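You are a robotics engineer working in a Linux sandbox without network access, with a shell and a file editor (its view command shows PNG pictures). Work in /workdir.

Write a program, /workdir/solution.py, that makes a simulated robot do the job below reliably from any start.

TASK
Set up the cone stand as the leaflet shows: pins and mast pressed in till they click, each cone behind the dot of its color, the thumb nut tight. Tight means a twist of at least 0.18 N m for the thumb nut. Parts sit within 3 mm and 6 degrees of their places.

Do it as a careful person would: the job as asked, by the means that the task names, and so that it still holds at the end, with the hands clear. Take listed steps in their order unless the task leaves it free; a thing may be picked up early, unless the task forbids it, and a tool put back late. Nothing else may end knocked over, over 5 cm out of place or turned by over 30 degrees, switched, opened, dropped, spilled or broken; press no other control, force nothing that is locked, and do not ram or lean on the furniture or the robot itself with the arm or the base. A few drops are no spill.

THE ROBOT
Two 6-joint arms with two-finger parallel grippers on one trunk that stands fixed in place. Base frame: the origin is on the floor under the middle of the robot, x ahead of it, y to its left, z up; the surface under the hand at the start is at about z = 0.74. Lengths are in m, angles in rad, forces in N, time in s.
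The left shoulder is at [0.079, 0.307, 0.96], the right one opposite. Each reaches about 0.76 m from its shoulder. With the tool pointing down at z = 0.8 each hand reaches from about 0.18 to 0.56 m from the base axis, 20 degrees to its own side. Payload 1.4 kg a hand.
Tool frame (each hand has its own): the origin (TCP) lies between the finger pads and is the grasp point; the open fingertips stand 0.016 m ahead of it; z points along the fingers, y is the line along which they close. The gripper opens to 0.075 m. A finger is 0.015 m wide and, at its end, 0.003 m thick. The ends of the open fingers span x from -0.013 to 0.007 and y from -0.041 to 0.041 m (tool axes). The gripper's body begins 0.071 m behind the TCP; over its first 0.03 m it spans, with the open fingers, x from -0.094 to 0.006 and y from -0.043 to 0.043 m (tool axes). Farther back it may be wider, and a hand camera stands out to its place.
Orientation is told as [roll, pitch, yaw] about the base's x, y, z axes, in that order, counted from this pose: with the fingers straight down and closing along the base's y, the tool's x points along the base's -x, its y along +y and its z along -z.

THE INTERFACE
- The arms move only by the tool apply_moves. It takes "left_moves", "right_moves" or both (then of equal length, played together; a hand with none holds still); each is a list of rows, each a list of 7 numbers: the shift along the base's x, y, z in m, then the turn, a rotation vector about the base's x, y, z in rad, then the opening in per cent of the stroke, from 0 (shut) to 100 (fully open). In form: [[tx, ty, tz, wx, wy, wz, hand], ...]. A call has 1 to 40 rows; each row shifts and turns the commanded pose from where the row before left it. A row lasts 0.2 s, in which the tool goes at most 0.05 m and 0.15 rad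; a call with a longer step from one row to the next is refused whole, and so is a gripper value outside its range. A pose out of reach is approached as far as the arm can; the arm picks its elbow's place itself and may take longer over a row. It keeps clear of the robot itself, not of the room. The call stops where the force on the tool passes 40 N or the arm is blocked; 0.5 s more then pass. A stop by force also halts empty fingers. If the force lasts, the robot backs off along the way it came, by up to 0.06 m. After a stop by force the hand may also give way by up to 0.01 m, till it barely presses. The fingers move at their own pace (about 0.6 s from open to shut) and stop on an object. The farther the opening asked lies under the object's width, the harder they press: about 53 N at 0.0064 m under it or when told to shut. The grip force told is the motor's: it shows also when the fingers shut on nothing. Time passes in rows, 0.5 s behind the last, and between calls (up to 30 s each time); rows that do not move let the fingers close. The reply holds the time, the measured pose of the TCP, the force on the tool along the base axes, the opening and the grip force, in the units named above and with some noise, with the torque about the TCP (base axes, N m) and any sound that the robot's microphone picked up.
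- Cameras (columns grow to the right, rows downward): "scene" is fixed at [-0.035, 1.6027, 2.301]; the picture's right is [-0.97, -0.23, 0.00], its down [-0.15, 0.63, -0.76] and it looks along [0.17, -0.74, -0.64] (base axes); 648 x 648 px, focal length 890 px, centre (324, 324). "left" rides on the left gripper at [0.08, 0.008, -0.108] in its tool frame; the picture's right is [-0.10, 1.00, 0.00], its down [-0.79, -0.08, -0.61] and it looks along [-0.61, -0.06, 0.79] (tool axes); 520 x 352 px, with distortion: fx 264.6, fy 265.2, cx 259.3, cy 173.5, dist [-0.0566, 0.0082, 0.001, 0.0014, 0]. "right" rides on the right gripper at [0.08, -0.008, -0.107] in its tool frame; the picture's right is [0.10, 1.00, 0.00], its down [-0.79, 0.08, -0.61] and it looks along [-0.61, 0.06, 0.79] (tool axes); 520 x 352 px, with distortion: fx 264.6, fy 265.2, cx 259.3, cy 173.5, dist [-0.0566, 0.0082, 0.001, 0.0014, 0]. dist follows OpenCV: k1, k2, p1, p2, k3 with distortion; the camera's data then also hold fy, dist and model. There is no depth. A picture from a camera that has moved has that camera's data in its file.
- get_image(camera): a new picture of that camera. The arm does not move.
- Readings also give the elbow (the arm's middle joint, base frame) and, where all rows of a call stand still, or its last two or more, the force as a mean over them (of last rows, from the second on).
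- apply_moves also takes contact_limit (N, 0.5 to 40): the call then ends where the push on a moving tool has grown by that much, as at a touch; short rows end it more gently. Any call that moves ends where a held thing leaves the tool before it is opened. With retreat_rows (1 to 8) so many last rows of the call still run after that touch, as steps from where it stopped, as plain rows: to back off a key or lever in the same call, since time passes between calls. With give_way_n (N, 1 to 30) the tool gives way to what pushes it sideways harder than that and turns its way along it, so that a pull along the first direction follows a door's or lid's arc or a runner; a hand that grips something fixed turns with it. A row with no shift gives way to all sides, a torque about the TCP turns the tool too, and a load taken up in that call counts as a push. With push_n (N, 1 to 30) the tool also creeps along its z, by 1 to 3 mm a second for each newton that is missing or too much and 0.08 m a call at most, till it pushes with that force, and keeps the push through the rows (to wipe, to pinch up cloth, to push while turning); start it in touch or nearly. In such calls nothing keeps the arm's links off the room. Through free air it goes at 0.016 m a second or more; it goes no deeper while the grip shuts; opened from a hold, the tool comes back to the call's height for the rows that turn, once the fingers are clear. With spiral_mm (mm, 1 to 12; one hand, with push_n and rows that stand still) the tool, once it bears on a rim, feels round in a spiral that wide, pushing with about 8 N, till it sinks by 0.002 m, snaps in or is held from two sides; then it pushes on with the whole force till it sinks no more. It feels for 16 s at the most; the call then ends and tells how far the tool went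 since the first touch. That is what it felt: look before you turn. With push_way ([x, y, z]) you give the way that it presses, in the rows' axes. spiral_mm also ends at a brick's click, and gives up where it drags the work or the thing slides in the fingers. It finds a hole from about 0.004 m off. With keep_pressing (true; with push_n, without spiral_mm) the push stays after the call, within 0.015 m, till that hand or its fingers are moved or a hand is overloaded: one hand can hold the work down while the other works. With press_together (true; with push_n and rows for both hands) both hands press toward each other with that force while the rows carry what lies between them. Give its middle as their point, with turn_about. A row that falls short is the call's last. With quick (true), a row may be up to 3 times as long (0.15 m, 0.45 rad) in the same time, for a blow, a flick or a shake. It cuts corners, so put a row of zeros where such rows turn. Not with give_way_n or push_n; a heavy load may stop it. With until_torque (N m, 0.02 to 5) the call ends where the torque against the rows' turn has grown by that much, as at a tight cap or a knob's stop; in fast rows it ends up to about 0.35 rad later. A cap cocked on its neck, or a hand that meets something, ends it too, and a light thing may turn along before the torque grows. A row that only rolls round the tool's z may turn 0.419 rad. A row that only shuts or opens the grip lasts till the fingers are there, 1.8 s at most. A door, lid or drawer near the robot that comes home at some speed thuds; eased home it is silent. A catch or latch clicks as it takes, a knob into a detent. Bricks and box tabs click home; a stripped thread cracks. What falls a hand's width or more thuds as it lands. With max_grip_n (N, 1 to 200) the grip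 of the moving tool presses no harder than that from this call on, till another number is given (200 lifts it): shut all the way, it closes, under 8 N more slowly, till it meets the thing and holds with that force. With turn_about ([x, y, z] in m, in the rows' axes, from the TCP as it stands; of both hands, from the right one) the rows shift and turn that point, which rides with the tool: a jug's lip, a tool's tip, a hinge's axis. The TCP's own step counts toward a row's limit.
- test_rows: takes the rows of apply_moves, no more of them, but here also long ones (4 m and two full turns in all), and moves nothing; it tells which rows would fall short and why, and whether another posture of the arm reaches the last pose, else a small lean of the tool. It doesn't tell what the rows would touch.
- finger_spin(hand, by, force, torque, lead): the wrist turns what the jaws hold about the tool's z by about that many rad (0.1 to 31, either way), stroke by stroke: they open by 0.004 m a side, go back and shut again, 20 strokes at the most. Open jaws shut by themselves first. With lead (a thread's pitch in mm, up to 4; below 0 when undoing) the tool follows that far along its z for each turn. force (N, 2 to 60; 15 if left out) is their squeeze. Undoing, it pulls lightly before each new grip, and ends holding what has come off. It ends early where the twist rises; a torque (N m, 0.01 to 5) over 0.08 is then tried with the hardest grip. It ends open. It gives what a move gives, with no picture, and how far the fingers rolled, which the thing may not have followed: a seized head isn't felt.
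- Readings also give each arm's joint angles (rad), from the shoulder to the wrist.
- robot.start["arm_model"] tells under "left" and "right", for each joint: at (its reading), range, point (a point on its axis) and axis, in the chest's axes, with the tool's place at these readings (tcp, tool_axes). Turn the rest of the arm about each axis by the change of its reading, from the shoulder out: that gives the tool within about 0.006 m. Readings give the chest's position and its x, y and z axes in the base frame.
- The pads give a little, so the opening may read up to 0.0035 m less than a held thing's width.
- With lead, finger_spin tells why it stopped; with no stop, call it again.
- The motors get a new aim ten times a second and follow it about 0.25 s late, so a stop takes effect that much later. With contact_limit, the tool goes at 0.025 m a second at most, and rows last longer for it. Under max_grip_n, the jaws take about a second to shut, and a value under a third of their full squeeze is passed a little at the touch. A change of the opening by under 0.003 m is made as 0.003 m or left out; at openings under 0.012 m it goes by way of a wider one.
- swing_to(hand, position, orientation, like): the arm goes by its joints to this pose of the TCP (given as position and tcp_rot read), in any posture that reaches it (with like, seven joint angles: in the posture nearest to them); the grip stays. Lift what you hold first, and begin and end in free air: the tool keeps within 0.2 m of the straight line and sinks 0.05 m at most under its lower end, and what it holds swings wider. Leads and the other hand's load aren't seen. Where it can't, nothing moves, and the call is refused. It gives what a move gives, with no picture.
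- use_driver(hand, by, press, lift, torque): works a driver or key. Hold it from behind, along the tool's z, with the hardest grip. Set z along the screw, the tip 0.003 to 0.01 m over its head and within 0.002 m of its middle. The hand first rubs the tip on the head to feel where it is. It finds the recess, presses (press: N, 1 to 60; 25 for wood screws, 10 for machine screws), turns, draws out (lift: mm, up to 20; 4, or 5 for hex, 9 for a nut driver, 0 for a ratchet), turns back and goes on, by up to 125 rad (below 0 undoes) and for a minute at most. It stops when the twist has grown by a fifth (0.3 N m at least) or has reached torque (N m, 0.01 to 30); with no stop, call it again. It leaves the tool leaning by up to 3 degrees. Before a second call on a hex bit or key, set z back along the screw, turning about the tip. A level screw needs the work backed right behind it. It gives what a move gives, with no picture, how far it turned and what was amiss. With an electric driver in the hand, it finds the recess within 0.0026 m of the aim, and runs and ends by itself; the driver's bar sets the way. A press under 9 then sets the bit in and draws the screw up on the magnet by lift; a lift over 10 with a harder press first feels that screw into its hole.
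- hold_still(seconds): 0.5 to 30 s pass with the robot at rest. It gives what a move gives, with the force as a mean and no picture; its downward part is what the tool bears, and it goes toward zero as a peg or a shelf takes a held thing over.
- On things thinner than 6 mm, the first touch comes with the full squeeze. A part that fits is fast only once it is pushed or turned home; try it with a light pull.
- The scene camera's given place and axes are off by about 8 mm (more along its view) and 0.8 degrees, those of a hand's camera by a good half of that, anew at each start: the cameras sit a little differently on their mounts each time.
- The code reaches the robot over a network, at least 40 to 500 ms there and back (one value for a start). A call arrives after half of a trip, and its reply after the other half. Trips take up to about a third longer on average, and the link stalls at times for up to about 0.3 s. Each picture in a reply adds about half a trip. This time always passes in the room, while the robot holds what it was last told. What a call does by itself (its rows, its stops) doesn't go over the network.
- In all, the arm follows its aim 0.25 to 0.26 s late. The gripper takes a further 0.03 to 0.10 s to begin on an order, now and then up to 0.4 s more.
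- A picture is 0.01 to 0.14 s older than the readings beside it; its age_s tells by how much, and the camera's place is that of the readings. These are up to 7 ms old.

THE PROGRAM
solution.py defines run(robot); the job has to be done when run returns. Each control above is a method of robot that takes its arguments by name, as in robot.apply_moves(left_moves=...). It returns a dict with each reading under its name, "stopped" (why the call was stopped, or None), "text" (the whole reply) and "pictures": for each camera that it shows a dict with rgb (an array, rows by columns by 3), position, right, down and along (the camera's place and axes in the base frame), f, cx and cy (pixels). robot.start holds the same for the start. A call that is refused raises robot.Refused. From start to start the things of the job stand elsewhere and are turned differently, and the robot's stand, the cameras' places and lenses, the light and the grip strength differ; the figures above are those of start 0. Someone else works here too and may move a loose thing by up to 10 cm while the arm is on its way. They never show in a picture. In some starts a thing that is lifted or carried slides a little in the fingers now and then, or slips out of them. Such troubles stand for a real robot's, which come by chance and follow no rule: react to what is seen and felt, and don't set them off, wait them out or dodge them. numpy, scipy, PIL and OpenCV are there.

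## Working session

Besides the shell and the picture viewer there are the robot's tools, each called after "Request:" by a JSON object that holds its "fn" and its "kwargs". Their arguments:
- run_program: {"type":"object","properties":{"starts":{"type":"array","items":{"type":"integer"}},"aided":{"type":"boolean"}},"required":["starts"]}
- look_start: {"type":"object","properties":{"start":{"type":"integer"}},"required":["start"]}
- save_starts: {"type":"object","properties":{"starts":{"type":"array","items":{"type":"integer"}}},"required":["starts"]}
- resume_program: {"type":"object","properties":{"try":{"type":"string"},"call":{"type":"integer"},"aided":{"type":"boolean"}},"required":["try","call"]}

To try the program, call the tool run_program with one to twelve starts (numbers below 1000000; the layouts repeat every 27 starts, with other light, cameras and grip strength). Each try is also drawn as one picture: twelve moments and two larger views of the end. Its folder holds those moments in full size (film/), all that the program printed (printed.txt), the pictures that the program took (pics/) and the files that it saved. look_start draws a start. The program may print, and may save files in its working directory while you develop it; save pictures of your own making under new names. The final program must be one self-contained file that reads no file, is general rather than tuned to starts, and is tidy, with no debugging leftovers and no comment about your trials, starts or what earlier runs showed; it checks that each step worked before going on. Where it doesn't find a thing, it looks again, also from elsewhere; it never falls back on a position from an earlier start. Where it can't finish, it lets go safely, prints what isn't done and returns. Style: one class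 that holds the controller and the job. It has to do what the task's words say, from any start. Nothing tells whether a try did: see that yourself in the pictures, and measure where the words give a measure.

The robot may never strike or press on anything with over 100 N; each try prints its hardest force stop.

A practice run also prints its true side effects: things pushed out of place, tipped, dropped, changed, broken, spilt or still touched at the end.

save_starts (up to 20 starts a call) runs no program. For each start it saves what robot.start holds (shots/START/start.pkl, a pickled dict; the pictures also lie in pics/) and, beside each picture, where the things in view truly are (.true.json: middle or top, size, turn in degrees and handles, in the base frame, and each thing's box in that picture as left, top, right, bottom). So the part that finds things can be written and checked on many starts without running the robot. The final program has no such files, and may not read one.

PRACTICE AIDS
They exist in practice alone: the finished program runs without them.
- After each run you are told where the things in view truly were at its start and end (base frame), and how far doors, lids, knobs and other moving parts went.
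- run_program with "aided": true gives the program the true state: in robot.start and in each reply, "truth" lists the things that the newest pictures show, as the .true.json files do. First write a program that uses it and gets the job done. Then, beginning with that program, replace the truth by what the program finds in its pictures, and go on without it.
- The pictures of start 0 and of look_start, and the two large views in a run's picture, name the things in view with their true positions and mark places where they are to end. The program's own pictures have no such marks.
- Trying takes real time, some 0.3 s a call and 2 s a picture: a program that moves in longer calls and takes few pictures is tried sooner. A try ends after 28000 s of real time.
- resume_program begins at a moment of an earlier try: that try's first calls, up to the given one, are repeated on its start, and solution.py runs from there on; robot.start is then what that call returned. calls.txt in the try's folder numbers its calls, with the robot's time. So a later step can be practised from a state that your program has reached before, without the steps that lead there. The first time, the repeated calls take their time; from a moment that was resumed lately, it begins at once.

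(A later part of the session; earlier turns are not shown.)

```bash
cd /workdir && cat src/c_parts.py
```

```text
# ------------------------------------------------------------------------------------ parts
# A part's frame lies in the middle of its underside, with z up; the bar runs along its y.

# The stacked convex pieces of each kind: half x, half y, lower and upper radius, low, high (mm).
SHAPES = {'pin': [(0, 0, 4, 4, 0, 12), (0, 0, 6, 6, 12, 79), (0, 0, 6, 4, 79, 82)],
          'mast': [(6, 6, 0, 0, 0, 169), (0, 0, 2.8, 2.8, 169, 190)],
          'holder': [(0, 0, 26.5, 26.5, 0, 3.7), (0, 0, 21.2, 17.6, 3.7, 30)],
          'cone': [(0, 0, 27.3, 20.4, 9, 75), (0, 0, 14.3, 14.3, 75, 86)],
          'bar': [(11, 122, 0, 0, 0, 16)],
          'nut': [(0, 0, 11.8, 11.8, 0, 15)],
          'rack': [(15, 115, 0, 0, 0, 16)],
          'block': [(20, 20, 0, 0, 0, 30)],
          'base': [(66, 146, 0, 0, 0, 21)],
          'socket': [(15, 15, 0, 0, 0, 24)]}
# Circles on a kind's top: y, radius (mm) and shade.
RINGS = {'pin': [(0, 4, -1)], 'holder': [(0, 6.7, 1)], 'cone': [(0, 11.9, 1)], 'nut': [(0, 3.5, 1), (0, 11.85, 0)],
         'bar': [(y, 5, -1) for y in (-108, -36, 36, 108)] + [(0, 3.3, 1)],
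         'rack': [(y, 4.4, 1) for y in (-90, -30, 30, 90)]}
SHADES = {'holder': 1, 'nut': 1}
SUNK = {('pin', 'rack'): 11.9, ('pin', 'base'): 11.9, ('mast', 'rack'): 30, ('mast', 'base'): 24}
RACK_SEATS = {'pin': [shift(0, y, 0.004) for y in (0.09, 0.03, -0.03, -0.09)], 'mast': [shift(0.08, 0.03)]}


def piece_corners(half_x, half_y, lower, upper, low, high):
    count = 32 if lower else 4
    angles = (np.arange(count) + 0.5) * 2 * math.pi / count
    out = np.c_[np.cos(angles), np.sin(angles)]
    return np.vstack([np.c_[np.sign(out) * (half_x, half_y) + radius * out, np.full(count, z)]
                      for radius, z in ((lower, low), (upper, high))]) * MM


def creases(piece, eye, spacing):
    """The edges between two faces of a box that both show well from an eye."""
    middle, half = piece.mean(0), np.ptp(piece, axis=0) / 2
    corner, beyond = middle + np.sign(eye - middle) * half, abs(eye - middle) - half
    rows = []
    for along, one, two in ((0, 1, 2), (1, 0, 2), (2, 0, 1)):
        if min(beyond[one] * half[two], beyond[two] * half[one]) > 0.75 * spacing * norm(corner - eye):
            end = corner - 2 * (corner - middle) * np.eye(3)[along]
            rows.append(line(corner, end, int(norm(np.cross(end - corner, unit(corner + end - 2 * eye))) / spacing)))
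    return rows


def silhouette(kind):
    """The outline of a kind as seen from an eye: its rings, and its pieces' rims and creases."""
    pieces = [piece_corners(*piece) for piece in SHAPES[kind]]
    if kind == 'nut':    # it is wider between its chamfers
        pieces = [np.vstack(pieces + [piece_corners(0, 0, 12.6, 12.6, 1.2, 13.8)])]
    top = SHAPES[kind][-1][-1] * MM

    def outline(eye):
        ahead = unit(UP * top / 2 - eye)
        across = unit(np.cross(ahead, (0.123, 0.456, 0.789)))
        spacing = norm(UP * top / 2 - eye) / 130

        def flat(points):
            return (points - eye) @ np.c_[np.cross(ahead, across), across] / np.maximum(
                (points - eye) @ ahead, 1e-3)[:, None]

        rims = [piece[cv2.convexHull(np.float32(100 * flat(piece)), returnPoints=False)[:, 0]]
                for piece in pieces]
        rings = [(np.array([0, y * MM, top]), radius * MM, shade) for y, radius, shade in RINGS.get(kind, ())
                 if eye[2] - top > 0.15 * norm(eye)]
        rows = [arc(centre, radius, int(5 * radius / spacing) + 1, shade) for centre, radius, shade in rings]
        rows += [row for piece in pieces if len(piece) == 8 for row in creases(piece, eye, spacing)]
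        for rim in rims:
            edges = np.roll(rim, -1, 0) - rim
            lengths = norm(np.cross(edges, unit(rim - eye)))
            ends = np.cumsum(lengths)
            at = np.arange(spacing / 2, ends[-1], spacing)
            index = np.searchsorted(ends, at)
            points = rim[index] + edges[index] * (1 - (ends[index] - at) / lengths[index])[:, None]
            free = np.minimum(ends[index] - at, at - ends[index] + lengths[index]) > (
                0.5 * spacing * (len(rim) < 9))
            for centre, radius, _ in rings:
                free &= norm(points - centre) > 1.05 * radius
            for other in rims:
                if other is not rim:
                    walls = unit(np.cross(other - eye, np.roll(other, -1, 0) - eye))
                    free &= ((points - eye) @ walls.T).max(1) > 0.4 * spacing
            rows.append(np.c_[points, unit(edges[index]), np.full(len(at), SHADES.get(kind, 0))][free])
        return np.vstack(rows)

    return outline


def filling(kind):
    """Balls (x, y, z, radius) that fill a kind."""
    balls = []
    for half_x, half_y, radius, _, low, high in SHAPES[kind]:
        size = min(half_x + radius, (high - low) / 2, 12)
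        inner = piece_corners(max(half_x - size, 0), 0, max(radius - size, 1e-3), 0, 0, 0)[:32:4] / MM
        balls += [(x, y + along, z, size) for x, y, _ in np.unique(inner.round(1) + 0.0, axis=0)
                  for along in np.linspace(-1, 1, 1 + half_y // 10) * max(half_y - size, 0)
                  for z in np.linspace(low + size, high - size, max(1, int((high - low) / size / 1.5)))]
    return np.array(balls) * MM


OUTLINES = {kind: silhouette(kind) for kind in SHAPES}
HULLS = {kind: np.vstack([piece_corners(*piece) for piece in SHAPES[kind]]) for kind in SHAPES}
BALLS = {kind: filling(kind) for kind in SHAPES}


class Part:
    """A thing of the job.  It lies loose, sits in a parent or is held by a hand."""

    def __init__(self, kind, colour=None, parent=None, seat=None):
        self.kind, self.colour, self.done = kind, colour, False
        self.frame, self.last = None, (0.4, 0.0, TABLE)    # no frame: it is lost
        self.parent, self.seat = parent, seat              # seat: its pose in the parent's frame
        self.place, self.moves, self.refits = None, 0, 0   # place: the one that it has gone into
        self.hand, self.grip = None, None                  # grip: its pose in the tool's frame
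        self.hold, self.doubt = None, None                 # the grip without the arm's error, its covariance
        self.holds, self.origin = [], None                 # the first grip, squared and not; the tool's pose then

    @property
    def fallen(self):
        return self.kind in FALLEN and lies(self.frame)


def outline_of(part, sunk=None):
    """A part's outline without what is sunk in its parent."""
    sunk = SUNK.get((part.kind, part.parent and part.parent.kind), -1) * MM if sunk is None else sunk
    return lambda eye: (lambda rows: rows[rows[:, 2] >= sunk])(OUTLINES[part.kind](eye))


def balls_at(frame, balls):
    return np.c_[carry(frame, balls[:, :3]), balls[:, 3]]


def blocks_of(part):
    if part.fallen:
        return [block(shift(x, y), 0, 0, radius, z - radius, z + radius)
                for x, y, z, radius in balls_at(part.frame, BALLS[part.kind])]
    blocks = []
    for half_x, half_y, radius, _, low, high in np.array(SHAPES[part.kind]) * MM:
        middle = part.frame @ shift(z=(low + high) / 2)
        rise = (high - low) / 2 + abs(middle[2, :2]) @ (half_x + radius, half_y + radius)
        blocks.append(block(middle, half_x, half_y, radius, middle[2, 3] - rise, middle[2, 3] + rise))
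    return blocks


# ---------------------------------------------------------------------------------- finding

# Against the base's cream: log of red and of blue over green, tolerance, least and most green.
TINTS = {'dark': (-0.04, 0.12, 0.2, 0.0, 0.42), 'wood': (0.27, -0.12, 0.18, 0.1, 0.62),
         'teal': (-0.75, 0.1, 0.35, 0.2, 1.2), 'yellow': (0.24, -1.15, 0.55, 0.2, 1.0),
         'green': (-0.67, -0.44, 0.33, 0.15, 0.9), 'red': (1.15, 0.1, 0.6, 0.05, 0.6),
         'blue': (-0.58, 0.6, 0.33, 0.1, 0.7), 'steel': (-0.03, 0.095, 0.055, 0.42, 3.0)}
# For each kind: its tint, and the height, half x, half y and radius of its middle section (mm).
SECTIONS = {'holder': ('dark', 14, 0, 0, 20), 'nut': ('dark', 11, 0, 0, 11), 'cone': (None, 35, 0, 0, 22),
            'bar': ('teal', 15, 9, 120, 0), 'rack': ('wood', 16, 13, 113, 0)}
# The same for the kinds that can fall over, as they lie along y; and how far up them that middle is, and their tilt.
FALLEN_SECTIONS = {'cone': (None, 24, 20, 30, 3), 'pin': ('steel', 6, 4, 38, 0), 'mast': ('steel', 6, 4, 82, 0)}
FALLEN = {kind: shift(z=FALLEN_SECTIONS[kind][1] * MM) @ nudge((0, 0, 0, -tilt * DEG, 0, 0)) @ shift(z=-middle * MM)
          for kind, middle, tilt in (('cone', 42, 95.5), ('pin', 44, 90), ('mast', 85, 90))}
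TRAY_HALF, CELL = 0.13, 0.004
CELLS = np.stack(np.meshgrid(np.arange(0.1, 0.86, CELL), np.arange(-0.76, 0.76, CELL), indexing='ij'), -1)


def square(size):
    return np.ones((size, size), np.uint8)


def tint_mask(shot, tint):
    red, blue, tolerance, least, most = TINTS[tint]
    r, g, b = np.moveaxis((shot.smooth + 1) / shot.hand.cream, 2, 0)
    near = np.hypot(np.log(r / g) - red, np.log(b / g) - blue) < tolerance
    return np.float32(near & (g > least) & (g < most))


def best_patches(layer, half_x, half_y, radius, yaws, count):
    """Level poses, best first, where a map of the cells shows a rounded rectangle."""
    def outside(points, yaw):
        return norm(np.maximum(abs(points @ spin(yaw)[:2, :2]) - (half_x, half_y), 0)) - radius

    size, scores = int((math.hypot(half_x, half_y) + radius) / CELL) + 6, []
    for yaw in yaws:
        out = outside(np.moveaxis(np.mgrid[-size:size + 1, -size:size + 1], 0, 2) * CELL, yaw)
        inside, around = out <= 0, (out > 2 * CELL) & (out < 5 * CELL)
        scores.append(cv2.filter2D(np.float32(layer), -1, inside / inside.sum() - 0.6 * around / around.sum()))
    best, frames = np.max(scores, 0), []
    while len(frames) < count and best.max() > 0.25:
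        i, j = np.unravel_index(best.argmax(), best.shape)
        frames.append(shift(*CELLS[i, j]) @ spin(yaws[np.argmax([s[i, j] for s in scores])]))
        best[outside(CELLS - CELLS[i, j], heading(frames[-1])) < (half_x + radius) / 2] = 0
    return frames


def tint_map(views, heights, tint):
    """For each cell, the share of the views that show a tint at its height."""
    points, votes, sights = np.dstack([CELLS, heights]), 0, 0
    for shot, hidden in views:
        pixels = project(shot, points)
        weight = in_view(shot, pixels, hidden) / norm(points - place_of(shot.camera)) ** 2
        votes, sights = votes + weight * sample(tint_mask(shot, tint), pixels), sights + weight
    return np.float32(votes / (sights + 0.3))


def likely_places(views, ground, allowed, tint, section):
    """Poses on a map of the ground's heights, best first, where the views agree on a patch of a tint and size."""
    height, half_x, half_y, radius = np.array(section) * MM
    layer = tint_map(views, ground + height, tint) * allowed
    yaws = np.arange(-90, 90, 4 if half_y else 180) * DEG
    frames = best_patches(layer, half_x, half_y, radius, yaws, 1 if tint == 'steel' else 4)
    return [shift(z=on_map(ground, place_of(frame))) @ frame for frame in frames]


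def sight_of(shot, hidden, outline, frame):
    """How well an outline at a pose shows in a shot: its visible points times their share."""
    if carry(inverse(shot.camera), place_of(frame))[2] < 0.02:
        return 0.0
    seen = in_view(shot, trace(shot, frame, outline)[1], hidden)
    return seen.sum() * seen.mean()


def match(view, outline, frame, offsets, doubt):
    """Fits an outline in a view, starting at the best of the shifted poses."""
    start = best_shift([view], [frame], outline, offsets)
    return fit_outline(view, outline, start, doubt, (5, 4, 3, 2, 2))


def fuse(fits):
    """One pose from fits in several shots, whose cameras are each a little off."""
    fits = sorted(fits, key=lambda fit: -fit.share)
    best, information, pull = fits[0], 0, 0
    for fit in fits:
        if fit.share >= 0.7 * best.share and norm(gap(best.frame, fit.frame)[:3]) < 0.02:
            lever = transport(inverse(fit.frame) @ fit.shot.camera)
            weight = np.linalg.inv(4 * fit.doubt + lever @ spread(*[0.002] * 3, *[0.01] * 3) @ lever.T)
            information, pull = information + weight, pull + weight @ gap(best.frame, fit.frame)
    return Record(frame=best.frame @ nudge(np.linalg.solve(information, pull)),
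                  share=np.mean([fit.share for fit in fits[:2]]))


def ground_colours(views):
    """The ground's brightness and warmth in each cell, as logarithms."""
    points = np.dstack([CELLS, np.full(CELLS.shape[:2], TRAY)])
    layers = []
    for shot, hidden in views:
        pixels = project(shot, points)
        red, green, blue = np.moveaxis(np.log((sample(shot.smooth, pixels) + 1) / shot.hand.cream), 2, 0)
        layers.append(np.ma.array([green, red - blue], mask=[~in_view(shot, pixels, hidden)] * 2))
    middle = np.ma.median(np.ma.stack(layers), 0)
    nearest = tuple(distance_transform_edt(np.ma.getmaskarray(middle[0]), return_indices=True)[1])
    return np.dstack([cv2.medianBlur(np.float32(layer.data[nearest]), 5) for layer in middle])


def ground_map(colours, base):
    """The trays' poses and, for each cell, whether it is bare table and whether it is in a tray."""
    around = carry(base, frame_lines(0 * UP, 0.095, 0.16, (20, 10))[:, :3])
    light, warmth = np.moveaxis(colours - np.median(on_map(colours, around), 0), 2, 0)
    trays = best_patches(warmth < -0.18, TRAY_HALF, TRAY_HALF, 0, np.arange(-30, 31) * DEG, 2)
    points = np.dstack([CELLS, np.zeros(CELLS.shape[:2])])
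    out = np.min([np.ones(light.shape)] + [abs(carry(inverse(tray), points)[..., :2]).max(-1) - TRAY_HALF
                                           for tray in trays], 0)
    alike, steps = np.exp(-(light / 0.4) ** 2 - (warmth / 0.1) ** 2), []
    for slope in np.linspace(-0.2, 0.2, 41):
        depth = CELLS[..., 0] + slope * CELLS[..., 1]
        for edge in np.arange(0.13, base[0, 3] - 0.04, CELL):
            band = (abs(depth - edge) < 4 * CELL) & (abs(CELLS[..., 1]) < 0.5) & (out > 0.01)
            steps.append(((alike[band] - 0.4) @ np.sign(depth[band] - edge), slope, edge))
    _, slope, edge = max(steps)
    bare = (abs(warmth) < 0.075) & (CELLS[..., 0] + slope * CELLS[..., 1] > edge) & (out > 0.008)
    return trays, bare, out < 0


def rim_blocks(tray):
    return [block(tray @ spin(k * math.pi / 2) @ shift(TRAY_HALF + 2 * MM), 2 * MM, TRAY_HALF, 0, TABLE, RIM)
            for k in range(4)]


def on_map(layer, points):
    index = np.clip(np.round((points[..., :2] - CELLS[0, 0]) / CELL), 0, np.array(layer.shape[:2]) - 1).astype(int)
    return layer[index[..., 0], index[..., 1]]


def clutter_blocks(known, behind):
    """Blocks along the rims of whatever hides the ground behind a line, such as the leaflet."""
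    inner = cv2.erode(cv2.morphologyEx(np.uint8(~known), cv2.MORPH_OPEN, square(9)), square(7))
    rim = (inner > cv2.erode(inner, square(13))) & (CELLS[..., 0] > behind)
    return [block(shift(x, y), 0, 0, 0.02, TABLE, TABLE + 0.17) for x, y in CELLS[::6, ::6][rim[::6, ::6]]
            if math.hypot(x - 0.06, abs(y) - 0.3) < 0.8]


# ----------------------------------------------------------------------------------- grasps

def grip_spec(height, ahead, width, wide, lift, force, weight, leans, azimuths=range(0, 360, 15), turns=None):
    """How a kind is held.

    The pads' middle lies at a height on it and ahead of the TCP; the fingers open wide, close to
    its width and lift it (all in mm).  The first of the leans is the best.  The hand may face along
    the azimuths in its frame, and it fits its place at the turns (all in degrees).
    """
    return Record(height=height * MM, ahead=ahead * MM, width=width * MM, wide=wide * MM, lift=lift * MM,
                  force=force, weight=weight, leans=leans, azimuths=azimuths, turns=turns or azimuths)


GRIPS = {'pin': grip_spec(62, 0, 11.5, 38, 24, 60, 0.1, (25, 18, 32, 38, 44, 50)),
         'holder': grip_spec(27, 0, 39, 54, 25, 30, 0.15, (12, 3, 20, 28, 35, 41, 46)),
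         'cone': grip_spec(66, 0, 45, 66, 25, 20, 0.3, (15, 5, 23, 30, 36, 42, 48)),
         'mast': grip_spec(140, 0, 11.5, 38, 44, 60, 0.55, (18, 10, 25, 31, 37, 43, 49), range(0, 360, 90)),
         'bar': grip_spec(12, 9, 22, 36, 30, 40, 0.3, (15, 5, 23, 30, 35, 40, 44), (90, 270), (0, 180)),
         'nut': grip_spec(11.5, 9, 25, 42, 30, 28, 0.05, (20, 12, 26, 32, 38, 44)),
         'socket': grip_spec(17, 4, 30, 56, 0, 50, 0.0, (20, 10, 28, 35, 41, 47), (0,))}
# Further grips, good only for fetching a part from where it is hard to reach: the lean (degrees), and how
# far past the part's middle the pads lie (mm).
BACKWARD = [(lean, 0) for lean in (-10, -18, -26, -34)]
FETCHING = {'holder': BACKWARD + [(41, -9), (46, -9), (50, -9), (54, -9)], 'cone': BACKWARD + [(54, 0), (54, -9), (62, -9)],
            'bar': [(-8, 0), *itertools.product((-8, 5, 20, 35), (-90, -45, 45, 90))], 'nut': BACKWARD + [(48, 0)]}
# Leans against a fallen part's own axis: those that it can be stood up with, and those good only for fetching it.
RIGHTING, LEVEL = (56, 50, 62, 68, -44, -50, -56), (75, 90, 105, 120, 135, -65, -80, -95, -110, -125)
HOVER = 0.012
# Where a part is tried, one after the other, against where it should fit: x, y and yaw on a widening spiral.
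PECKS = [np.array([0.6 * MM * k ** 0.5 * math.cos(2.4 * k), 0.6 * MM * k ** 0.5 * math.sin(2.4 * k),
                   2.5 * DEG * math.sin(1.1 * k)]) for k in (0, 0, *range(19))]


def plain_grip(part, lean, past=0):
    """An upright part's pose in the frame of a tool that holds it with a lean (degrees), past its middle (mm)."""
    spec = GRIPS[part.kind]
    return inverse(spin(spec.azimuths[0] * DEG) @ hand_pose((past * MM, 0, spec.height), 0, lean * DEG)
                   @ shift(z=-spec.ahead))


def between_pads(part, grip):
    """A part's pose in the tool's frame after the closing pads have squared and centred it."""
    height = shift(z=GRIPS[part.kind].height)
    point, up = carry(grip, place_of(height)) * (1, 0, 1), unit(grip[:3, 2] * (1, 0, 1))
    across = unit(np.cross(up, grip[:3, 0]))
    if SHAPES[part.kind][0][0]:
        across = max((0, 1, 0), (0, -1, 0), np.cross(up, (0, 1, 0)), np.cross(up, (0, -1, 0)), key=across.dot)
    return pose(point, np.c_[np.cross(across, up), across, up]) @ inverse(height)


def new_place(kind, parent, seat, entry=0, free=0, deep=0, lookouts=0, slack=3, colour=None):
    """Where a part goes: a seat in its parent's frame, or in the robot's for no parent.

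    Counted from its seat up, the part first meets its counterpart at entry, stops sliding freely at
    free, and is safely in below deep.  The other hand watches from so many lookouts while it is
    lined up to within the slack (all in mm).
    """
    return Record(kind=kind, parent=parent, seat=seat, entry=entry * MM, free=free * MM, deep=deep * MM,
                  lookouts=lookouts, slack=slack * MM, colour=colour)


def place_frame(place):
    return place.seat if place.parent is None else place.parent.frame @ place.seat
```

```bash
cd /workdir && cat src/d_ctl.py
```

```text
# ------------------------------------------------------------------------------- controller

TRUNK = [block(shift(0.08), 0.083, 0.46, 0.0, 0.78, 0.856), block(shift(-0.04), 0, 0, 0.07, 0.85, 1.6),
         *[block(shift(0.06, y), 0, 0, 0.06, 0.85, 1.0) for y in (-0.3, 0.3)]]
CHEST = np.array(list(itertools.product(np.linspace(0, 0.165, 12), np.linspace(-0.46, 0.46, 47), (0.78, 0.858))))
ROW_SHIFT, ROW_TURN = 0.038, 0.115
SIGHT = np.array([-math.sin(19 * DEG), 0, math.cos(19 * DEG)])   # past the fingers, tool axes
# Views from above as the left hand takes them: x, y, yaw and lean (degrees).
HIGH_VIEWS = [(0.37, 0.12, -15, 20), (0.30, 0.05, -80, 6), (0.30, 0.25, -70, 6), (0.30, 0.44, -65, 6),
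              (0.40, 0.30, 0, 24), (0.36, 0.47, 15, 16), (0.30, 0.36, 75, 6), (0.30, 0.17, 60, 6)]
MORE_VIEWS = [(0.28, 0.30, 0, 2), (0.29, 0.10, -30, 3), (0.28, 0.52, 60, 8), (0.42, 0.2, 50, 20),
              (0.42, 0.42, -45, 20), (0.33, 0.0, -10, 14)]
GIVE = 0.35 * MM        # how far the readings sink for each newton that the hand presses with
ORDER = ('pin', 'holder', 'cone', 'mast', 'bar', 'nut')
PITCH, STIFF, TIGHT = 1 * MM, 0.12, 0.26    # of the nut's thread; twists where it bears and where it is tight
NUT_CLEAR = 3.5 * MM    # the hand follows the nut no farther down than this above its seat
PULSE = np.array([0.35, 0.7, 1, 1, 1, 0.5, 0])       # shares of a push, one a row
ATTEMPTS = 8
OUT_OF_REACH = 'out of reach'
ROOMY, BARELY = 0.15, 0.01    # eases that are asked for as a rule, and as a last resort
TOOL_DOUBT = spread(*[1.2 * MM] * 3, *[0.004] * 3)   # what the calibration leaves open


class ConeStand:
    """Controls both arms and puts the stand together.  A step that fails raises RuntimeError."""

    def __init__(self, robot):
        self.robot = robot
        self.state = np.zeros(39)     # the errors of both arms, then the base's x, y and yaw
        self.doubt = block_diag(arm_doubt(-1), arm_doubt(1), np.eye(3))
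        self.hands = [Record(name=name, side=side, span=slice(18 * k, 18 * k + 18), order=100.0,
                             load=None, mount=None, sample=None, cream=None, lag=JOINT_LAG, sag=np.zeros(6), adrift=False)
                      for k, (name, side) in enumerate((('left', -1), ('right', 1)))]
        self.take_readings(robot.start)
        for hand in self.hands:
            hand.aim = hand.read
            hand.mount = inverse(hand.read) @ self.given_camera(robot.start['pictures'][hand.name])
        self.colours = None           # of the base's dots from left to right, once it is found
        self.base, self.rack = Part('base'), Part('rack')
        self.socket = Part('socket', parent=self.base, seat=pose(SOCKET * (1, 1, 0) + UP * BASE_TOP))
        self.mast = Part('mast', parent=self.rack, seat=RACK_SEATS['mast'][0])
        self.block, self.bar, self.nut = Part('block', parent=self.rack, seat=self.mast.seat), Part('bar'), Part('nut')
        self.parts = [self.base, self.socket, self.rack, self.block,
                      *[Part('pin', parent=self.rack, seat=seat) for seat in RACK_SEATS['pin']],
                      self.mast, *[Part('cone', colour) for colour in SPOTS if colour != 'dark'], self.bar,
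                      *[Part('holder') for _ in range(4)], self.nut]
        self.ceiling = TABLE + 0.2    # all that is not yet surveyed is taken to be lower than this
        self.bare = self.tray = self.field = None    # maps of the ground; the field is where a steel rod would stand out
        self.levels = np.full(CELLS.shape[:2], (TABLE + TRAY) / 2)
        self.clutter, self.rims = [], []
        self.places = []
        self.least = ROOMY            # the least ease that a plan has to have
        self.failures = []            # hands and poses of grasps that have failed
        self.clicked, self.stops, self.pulls = False, 0, 0

    def note(self, *words):
        pass

    # ---- readings and commands

    def take_readings(self, reply):
        for hand in self.hands:
            rotation = Rotation.from_euler('xyz', reply[hand.name + '_tcp_rot']).as_matrix()
            hand.read = pose(reply[hand.name + '_position'], rotation @ FINGERS_DOWN)
            hand.q = np.delete(reply[hand.name + '_joint angles'], 2)
            hand.opening = reply[hand.name + '_opening']
            hand.force = np.array(reply[hand.name + '_ft_force'])
            hand.torque = np.array(reply[hand.name + '_ft_torque'])

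    @staticmethod
    def given_camera(picture):
        axes = np.c_[picture['right'], picture['down'], picture['along']]
        return pose(picture['position'], Rotation.from_matrix(axes).as_matrix())

    def other(self, hand):
        return self.hands[hand is self.hands[0]]

    def tool(self, hand, q=None):
        """The tool's true pose, now or at given joint readings."""
        return true_tool(hand.side, self.state[hand.span], hand.q if q is None else q)

    def joints(self, hand, tool):
        return read_joints(hand.side, self.state[hand.span], tool)

    def joints_for(self, hand, tool):
        q = self.joints(hand, tool)
        if joint_room(q) < -0.035:
            raise RuntimeError(f'a pose is out of the {hand.name} arm\'s reach')
        return q

    def send(self, hand, path, quick=False):
        """Commands a row for each set of joint angles, or more where the step would be too long.

        Returns why the arm was stopped, or None.
        """
        aims = [hand.aim]
        for q in path:
            step = gap(aims[-1], forward(hand.side, np.clip(q, JOINT_LOW + 0.003, JOINT_HIGH - 0.003))[0])
            count = int(max(norm(step[:3]) / 0.049, norm(step[3:]) / 0.148) / (3 if quick else 1)) + 1
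            aims += [aims[-1] @ nudge(step * (k + 1) / count) for k in range(count)]
        rows = [[*(place_of(b) - place_of(a)).tolist(), *turn_of(b @ inverse(a)).tolist(), float(hand.order)]
                for a, b in zip(aims, aims[1:])]
        for first in range(0, len(rows), 40):
            stop = self.apply(hand, rows[first:first + 40], aims[first:first + 41], quick=quick)
            if stop:
                return stop
        return None

    def apply(self, hand, rows, aims, **options):
        return self.digest(self.robot.apply_moves(**{hand.name + '_moves': rows}, **options), hand, aims)

    def digest(self, reply, hand, aims):
        """Takes in the reply to a move along some aims, and returns why it was stopped or None.

        A row that falls short leaves the aim part of the way along it.  A stop resets both arms' aims.
        """
        self.take_readings(reply)
        self.listen(reply)
        hand.aim, short = aims[-1], OUT_OF_REACH in reply['text']
        if short:
            told = re.search(r'row (\d+): .*?short by ([\d.]+) m and ([\d.]+) rad', reply['text'])
            hand.aim, hand.adrift = hand.read, True
            if told and int(told[1]) < len(aims):
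                start, end = aims[int(told[1]) - 1:int(told[1]) + 1]
                step = gap(start, end)
                missing = (3 * float(told[2]) + float(told[3])) / (3 * norm(step[:3]) + norm(step[3:]) + 1e-6)
                hand.aim = start @ nudge(step * max(0.0, 1 - missing))
        stops = max([self.stops, *map(int, re.findall(r'stops so far: (\d+)', reply['text']))])
        for each in self.hands if reply['stopped'] or stops > self.stops else ():
            each.aim, each.adrift = each.read, True
        self.stops = stops
        return reply['stopped'] or (OUT_OF_REACH if short else None)

    def listen(self, reply):
        """Keeps track of whether a part has clicked in, and not popped out again."""
        for row in reply['text'].split('\n'):
            for sound in re.findall('snap|click|pop', row) if row.startswith('heard') else ():
                self.clicked = sound != 'pop'

    def stay(self, hand, rows=1, **options):
        self.apply(hand, [[0.0] * 6 + [float(hand.order)]] * rows, [hand.aim], **options)

    def open_to(self, hand, width):
        """Opens the fingers; from a hold, the arm first ceases to strain against it."""
        if hand.order == 0:
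            self.send(hand, [hand.q + hand.sag])
        hand.order = 100 * min(1.0, width / STROKE)
        self.stay(hand)

    def shut(self, hand, force):
        hand.order = 0.0
        self.stay(hand, 3, max_grip_n=force)

    def aimed_joints(self, hand):
        q = backward(hand.side, hand.aim)
        return hand.q if q is None else q

    def leg(self, hand, start, end, pace=1.0):
        """Joint angles, one set a row, along a straight line in joint space."""
        frames = [forward(hand.side, q)[0] for q in np.linspace(start, end, 9)]
        steps = np.array([gap(a, b) for a, b in zip(frames, frames[1:])])
        rows = 8 * max(norm(steps[:, :3]).max() / ROW_SHIFT, norm(steps[:, 3:]).max() / ROW_TURN)
        return list(np.linspace(start, end, int(rows / pace) + 2)[1:])

    def straight(self, hand, start, end, step):
        """Joint angles, one set a row, along a straight line of the tool."""
        move, twist = place_of(end) - place_of(start), turn_of(end @ inverse(start))
        count = int(max(norm(move) / step, norm(twist) / (3 * step))) + 1
        return [self.joints_for(hand, pose(place_of(start) + share * move, turn(share * twist) @ start[:3, :3]))
                for share in np.linspace(0, 1, count + 1)[1:]]

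    def droop(self, hand, q):
        """How far the joints hang behind their command, by the arm's own sag and by its load."""
        if hand.load is None:
            return hand.sag
        return hand.sag + lead_for(hand.side, q, place_of(forward(hand.side, q)[0]), UP * GRIPS[hand.load.kind].weight)

    def follow(self, hand, path, pushes=None, quick=False):
        """Takes the joints along a path, with the command ahead of them by their lag and their droop.

        Both are learnt in free air.  In touch with something, pushes gives each row's further lead,
        and what may have stopped the arm is returned.
        """
        lead, aims = np.clip(self.aimed_joints(hand) - hand.q - self.droop(hand, hand.q), -hand.lag, hand.lag), []
        for before, q in zip([hand.q] + path, path):
            lead = np.clip(lead + 8 * (q - before), -hand.lag, hand.lag)
            aims.append(q + lead + self.droop(hand, q))
        distance = norm(path[-1] - hand.q)
        stop = self.send(hand, aims if pushes is None else np.add(aims, pushes), quick)
        if pushes is not None and stop == OUT_OF_REACH:
            self.send(hand, aims[-1:])
        self.check_hold(hand)
        if pushes is None:
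            if stop:
                raise RuntimeError(f'the {hand.name} arm was stopped ({stop})')
            miss = np.clip(path[-1] - hand.q, -0.03, 0.03) * (abs(lead) == hand.lag)
            hand.sag = np.clip(hand.sag + (0.7 if distance > 0.4 else 0.5) * miss, -0.05, 0.05)
            hand.lag = np.clip(hand.lag + 0.1 * miss * np.sign(lead), 0.5 * JOINT_LAG, 1.6 * JOINT_LAG)
        return stop

    def slide(self, hand, goal, step=0.012):
        """Moves the tool straight to a pose in free air."""
        self.follow(hand, self.straight(hand, self.tool(hand), goal, step))

    def stroke(self, hand, goal):
        """Lifts the tool and lowers it to a pose, every joint from the same side each time."""
        q, top = self.joints_for(hand, goal), shift(z=0.007) @ goal
        way = self.joints_for(hand, top) - q
        way = np.where(abs(way) > 0.004, np.sign(way), 1) * np.maximum(abs(way), 0.008)
        rise = shift(z=max(0.0, top[2, 3] - self.tool(hand)[2, 3])) @ self.tool(hand)
        self.follow(hand, self.straight(hand, self.tool(hand), rise, 0.006) + self.straight(hand, rise, top, 0.012)[:-1]
                    + [q + share * way for share in (1, 1, 0.6, 0.25, 0)])

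    def bear(self, hand, goal, point, forces, wiggle=0.0, quick=False):
        """Moves toward a pose while a point in the tool's frame pushes with one force a row."""
        path = self.straight(hand, self.tool(hand), goal, 0.006)
        path += path[-1:] * (len(forces) - len(path))
        forces = [forces[0]] * (len(path) - len(forces)) + list(forces)
        return self.follow(hand, path, [lead_for(hand.side, path[-1], carry(goal, point), force)
                                        + wiggle * hand.lag * (1, 1, -1, 1, 1, 1) * (-1) ** k * (k < len(path) - 1)
                                        for k, force in enumerate(forces)], quick)

    # ---- paths

    def part_blocks(self, without=()):
        """All parts that are known and not held."""
        return [piece for part in self.parts if part.frame is not None and part.hand is None
                and part not in without for piece in blocks_of(part)]

    def blocks(self, without=()):
        return TRUNK + self.clutter + self.part_blocks(without)

    def gauge(self, hand, others=None):
        """A function that tells the room round an arm at given joint angles.

        It counts the table, all known things, and the other arm now or at other joint angles.
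        """
        other = self.other(hand)
        others = [other.q] if others is None else others
        blocks = np.array(self.blocks() + [floor(self.ceiling)])
        body = np.vstack([self.balls(other, q) for q in others])
        limbs = np.vstack([limb_balls(other.side, q) for q in others])

        def room(q):
            balls = self.balls(hand, q)
            return min(clearance(balls, blocks), apart(balls, body), apart(limb_balls(hand.side, q), limbs))

        return room

    def balls(self, hand, q, opening=None, load=True):
        """Balls that fill the hand, its load and the forearm; the fingers come first."""
        errors = self.state[hand.span]
        flange, places, _ = forward(hand.side, q + joint_errors(errors, q))
        own = hand_balls(hand.opening if opening is None else opening)
        if load and hand.load is not None:
            own = np.vstack([own, balls_at(hand.load.grip, BALLS[hand.load.kind])])
        arm = np.c_[np.linspace(places[2], places[3], 5), np.full(5, 0.045)]
        return np.vstack([balls_at(flange @ nudge(errors[9:15]), own), arm]) + (*errors[15:], 0)

    def route(self, hand, start, goal):
        """Joint-space corners of a path that keeps clear of all known things, or None."""
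        room_at = self.gauge(hand)
        ends = [(self.balls(hand, q), room_at(q)) for q in (start, goal)]

        def travelled(a, b):
            return norm(a[:, :3] - b[:, :3]).max()

        def clear(a, b):
            count = int(travelled(self.balls(hand, a), self.balls(hand, b)) / 0.015) + 2
            for share in sorted(np.linspace(0, 1, count), key=lambda s: abs(s - 0.5)):
                balls = self.balls(hand, a + share * (b - a))
                need = min(0.025, *[room - 0.002 + 0.1 * travelled(balls, end) for end, room in ends])
                if room_at(a + share * (b - a)) < need:
                    return False
            return True

        def ways_out(q):
            tool = self.tool(hand, q)
            outward = unit((place_of(tool) - shoulder(hand.side)) * (1, 1, 0))
            corners = [self.joints(hand, pose(place_of(tool) + up * UP - back * outward,
                                              turn(lean * np.cross(outward, UP)) @ tool[:3, :3]))
                       for up in (0.04, 0.09, 0.15, 0.22) for back in (-0.06, 0.0, 0.05, 0.12)
                       for lean in (0.0, 0.4)]
            return [q] + [c for c in corners if joint_room(c) > 0.03 and clear(q, c)]

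        if clear(start, goal):
            return [goal]
        pairs = [(a, b) for ups in [ways_out(goal)] for a in ways_out(start) for b in ups]
        for a, b in sorted(pairs, key=lambda p: norm(p[0] - start) + norm(p[1] - p[0]) + norm(goal - p[1])):
            if clear(a, b):
                return [q for q in (a, b) if q is not start and q is not goal] + [goal]
        return None

    def travel(self, hand, goal):
        """Takes the tool to a pose through free air, by way of its rest if there is no shorter path."""
        end, rest = self.joints_for(hand, goal), self.joints_for(hand, rest_pose(hand.side))
        corners, path = self.route(hand, hand.q, end), []
        if corners is None:
            legs = self.route(hand, hand.q, rest), self.route(hand, rest, end)
            if None in legs:
                raise RuntimeError(f'no clear path for the {hand.name} arm')
            corners = legs[0] + legs[1]
        for a, b in zip([hand.q] + corners, corners):
            path += self.leg(hand, a, b, 0.85 if hand.load else 1.0) + [b]
        self.follow(hand, path)
        if hand.adrift:
            self.anchor(hand, end)

    def anchor(self, hand, q):
        """After a stop the commanded pose is only roughly known.  In free air, this sets it anew."""
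        aim = forward(hand.side, q + self.droop(hand, q) - hand.sag)[0]
        angles = Rotation.from_matrix(aim[:3, :3] @ FINGERS_DOWN).as_euler('xyz')
        try:
            reply = self.robot.swing_to(hand=hand.name, position=place_of(aim).tolist(), orientation=angles.tolist(),
                                        like=np.insert(q, 2, 0).tolist())
        except self.robot.Refused:
            return
        hand.sag, hand.adrift = np.zeros(6), False
        self.digest(reply, hand, [aim])

    def park(self, hand):
        """Takes a hand out of the way, and opens it if it is empty."""
        if norm(place_of(self.tool(hand) - rest_pose(hand.side))) > 0.04:
            self.travel(hand, rest_pose(hand.side))
        if hand.load is None and hand.order < 100:
            self.open_to(hand, STROKE)

    # ---- cameras and calibration

    def look(self, hand):
        """A picture of a hand's camera, with the chest and the grippers marked as hiding what is behind them."""
        reply = self.robot.get_image(camera=hand.name)
        self.listen(reply)
        shot = make_shot(reply['pictures'][hand.name], self.tool(hand) @ hand.mount)
        other = self.other(hand)
        shot.hand, shot.q, shot.opening, shot.other = hand, hand.q, hand.opening, (other, other.q, other.opening)
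        self.mark_gripper(shot)
        return shot

    def mark_gripper(self, shot):
        shot.camera = self.tool(shot.hand, shot.q) @ shot.hand.mount
        shot.hidden[:] = 0
        chest = carry(inverse(shot.camera), CHEST)
        ahead = abs(chest[:, :2]).max(1) < 1.6 * chest[:, 2]
        if ahead.any():
            cover(shot.hidden, shot, CHEST[ahead])
        for hand, q, opening in ((shot.hand, shot.q, shot.opening), shot.other):
            for piece in gripper_pieces(opening):
                corners = carry(self.tool(hand, q), piece)
                if hand is shot.hand or carry(inverse(shot.camera), corners)[:, 2].min() > 0.03:
                    cover(shot.hidden, shot, corners)

    def tie_camera(self, shot):
        """Finds the open fingers in a picture and so the camera's place on the hand."""
        hand, outline = shot.hand, finger_outline(shot.hand.side)
        view = shot, np.zeros_like(shot.hidden)
        start = best_shift([view], [self.tool(hand, shot.q)], outline, grid(MM, 0.015, 0.015, 0.015))
        fit = fit_outline(view, outline, start, spread(*[0.005] * 3, *[0.006] * 3))
        if fit.share > 0.7:
            hand.mount, hand.sample = inverse(fit.frame) @ shot.camera, shot
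            self.mark_gripper(shot)

    def put(self, part, frame):
        """Notes where a part is, and with it all that sits in it."""
        part.frame = frame
        if frame is not None:
            part.last = place_of(frame)
        for child in self.parts:
            if child.parent is part:
                self.put(child, None if frame is None else frame @ child.seat)

    def lodge(self, part, place, height):
        """Notes that a part rests at a place, so far above its seat."""
        part.parent, part.seat = place.parent, place.seat @ shift(z=height)
        self.put(part, place_frame(place) @ shift(z=height))

    def forget(self, part):
        """Notes that a part, or the rack that holds it, is not where it was."""
        if part.parent is self.rack:
            part = self.rack
        self.put(part, part.frame)
        self.put(part, None)
        part.parent = part.place = None
        part.done = False

    def masked(self, shot, subject=None):
        """The shot's mask with the known parts added that may hide the subject (None: any)."""
        hidden, eye = shot.hidden.copy(), place_of(shot.camera)
        loose = subject is not None and not subject.hand and subject.parent in (None, self.rack)
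        for part in self.parts:
            if part.frame is None or part is subject or part in (self.base, self.socket) and not loose:
                continue
            frame = self.tool(part.hand) @ part.grip if part.hand else part.frame
            corners = carry(frame, HULLS[part.kind])
            if subject is not None and not part.hand and part.parent is not subject and (
                    corners[:, 2].max() < subject.frame[2, 3] + 0.008 or part is subject.parent
                    or norm(frame[:2, 3] - eye[:2]) > norm(subject.frame[:2, 3] - eye[:2]) - 0.01):
                continue
            if carry(inverse(shot.camera), corners)[:, 2].min() > 0.01:
                cover(hidden, shot, corners, 3)
        return hidden

    def see_base(self, shot):
        """The base's pose as this picture shows it, or None.  It also improves the calibration."""
        view, fit = (shot, self.masked(shot)), None
        if self.colours:
            start = best_shift([view], [self.base.frame], base_outline, grid(MM, 0.008, 0.008, 0))
            fit = fit_outline(view, base_outline, start, spread(0.004, 0.004, 0.002, 0.006, 0.006, 0.02))
        if fit is None or fit.share < 0.75 or fit.hits < 60:
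            found = find_base(shot, self.colours)
            if found is None:
                return None
            if self.colours is None:
                self.state[-3:] = *found.frame[:2, 3], heading(found.frame)
            fit = fit_outline(view, base_outline, found.frame, spread(*[0.008] * 3, *[0.03] * 3))
            if fit.share < 0.65 or fit.hits < 60:
                return None
            self.colours = found.colours
        seen = inverse(shot.camera) @ fit.frame
        self.learn(shot, seen, fit.doubt)
        self.mark_gripper(shot)
        pixels = project(shot, carry(shot.camera @ seen, PLAIN))
        plain = in_view(shot, pixels, view[1])
        if plain.sum() > 8:
            cream = np.median(sample(shot.smooth, pixels)[plain], 0)
            shot.hand.cream = cream if shot.hand.cream is None else 0.8 * shot.hand.cream + 0.2 * cream
        return shot.camera @ seen

    def learn(self, shot, seen, noise):
        """Kalman update of the arm's errors and the base's place from one sight of the base."""
        hand = shot.hand

        def miss(state):
            camera = true_tool(hand.side, state[hand.span], shot.q) @ hand.mount
            return gap(seen, inverse(camera) @ on_table(*state[-3:]))

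        lever = transport(inverse(hand.mount @ seen))
        noise = 3 * noise + lever @ spread(*[0.7 * MM] * 3, *[0.003] * 3) @ lever.T
        for drift in (0.1 * MM, 0.05):
            doubt = self.doubt + spread(*[0] * 36, drift, drift, 5 * drift)
            state = self.state
            for _ in range(3):
                off = miss(state)
                slopes = np.array([miss(state + 1e-5 * axis) - off for axis in np.eye(39)]).T / 1e-5
                surprise = off + slopes @ (self.state - state)
                weight = np.linalg.inv(slopes @ doubt @ slopes.T + noise)
                gain = doubt @ slopes.T @ weight
                state = self.state - gain @ surprise
            if surprise @ weight @ surprise < 25:
                self.state, self.doubt = state, doubt - gain @ slopes @ doubt
                break
        self.put(self.base, on_table(*self.state[-3:]))

    def view_poses(self, hand, target, distances, leans, turns, others=None):
        """Clear and reachable tool poses whose camera sees the target past the fingers."""
        room_at, away = self.gauge(hand, others), target - shoulder(hand.side)
        for distance, lean, angle in itertools.product(distances, leans, turns):
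            tool = hand_pose(target, math.atan2(away[1], away[0]) + angle * DEG, lean * DEG)
            tool = tool @ pose(-place_of(hand.mount) - distance * SIGHT)
            q = self.joints(hand, tool)
            if joint_room(q) > 0.06 and room_at(q) > 0.025:
                yield tool

    def foresee(self, hand, tool, others):
        """A shot from a pose, only to tell what the fingers and the other hand at given joint angles would hide."""
        shot, other = copy.copy(hand.sample), self.other(hand)
        shot.hand, shot.q, shot.opening, shot.other = hand, self.joints(hand, tool), STROKE, (other, others, other.opening)
        shot.hidden = shot.hidden.copy()
        self.mark_gripper(shot)
        return shot

    def high_view(self, hand, x, y, yaw, lean):
        """A picture from above everything; y and yaw are given as for the left hand."""
        self.travel(hand, hand_pose((x, -hand.side * y, 1.0), -hand.side * yaw * DEG, lean * DEG))
        return self.look(hand)

    def seek_base(self, hand):
        """Looks for the base from above; at first this also ties the camera to the open fingers."""
        self.park(self.other(hand))
        for view in ((0.34, 0.1, -20, 12), (0.28, 0.1, -20, 2), (0.37, 0.1, -20, 24), (0.35, 0.0, -20, 16),
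                     (0.27, 0.0, -10, 8), (0.3, 0.2, -45, 10)):
            shot = self.high_view(hand, *view)
            if hand.sample is None:
                self.tie_camera(shot)
            if hand.sample and self.see_base(shot) is not None:
                return
        raise RuntimeError(f'the {hand.name} camera does not find the base')

    def calibrate(self, hand, distances, count):
        """Looks at the base from several sides, and returns the shots."""
        views = [(tool, self.joints(hand, tool)) for tool in self.view_poses(
            hand, carry(self.base.frame, (-0.01, 0, BASE_TOP)), distances, (-5, 8, 20, 32), range(-60, 61, 20))]
        shots, used = [], []
        while views and len(shots) < count and len(used) < 2 * count:
            used.append(hand.q)
            self.travel(hand, max(views, key=lambda view: norm(np.array(used) - view[1]).min())[0])
            shot = self.look(hand)
            if self.see_base(shot) is not None:
                shots.append(shot)
        return shots
```

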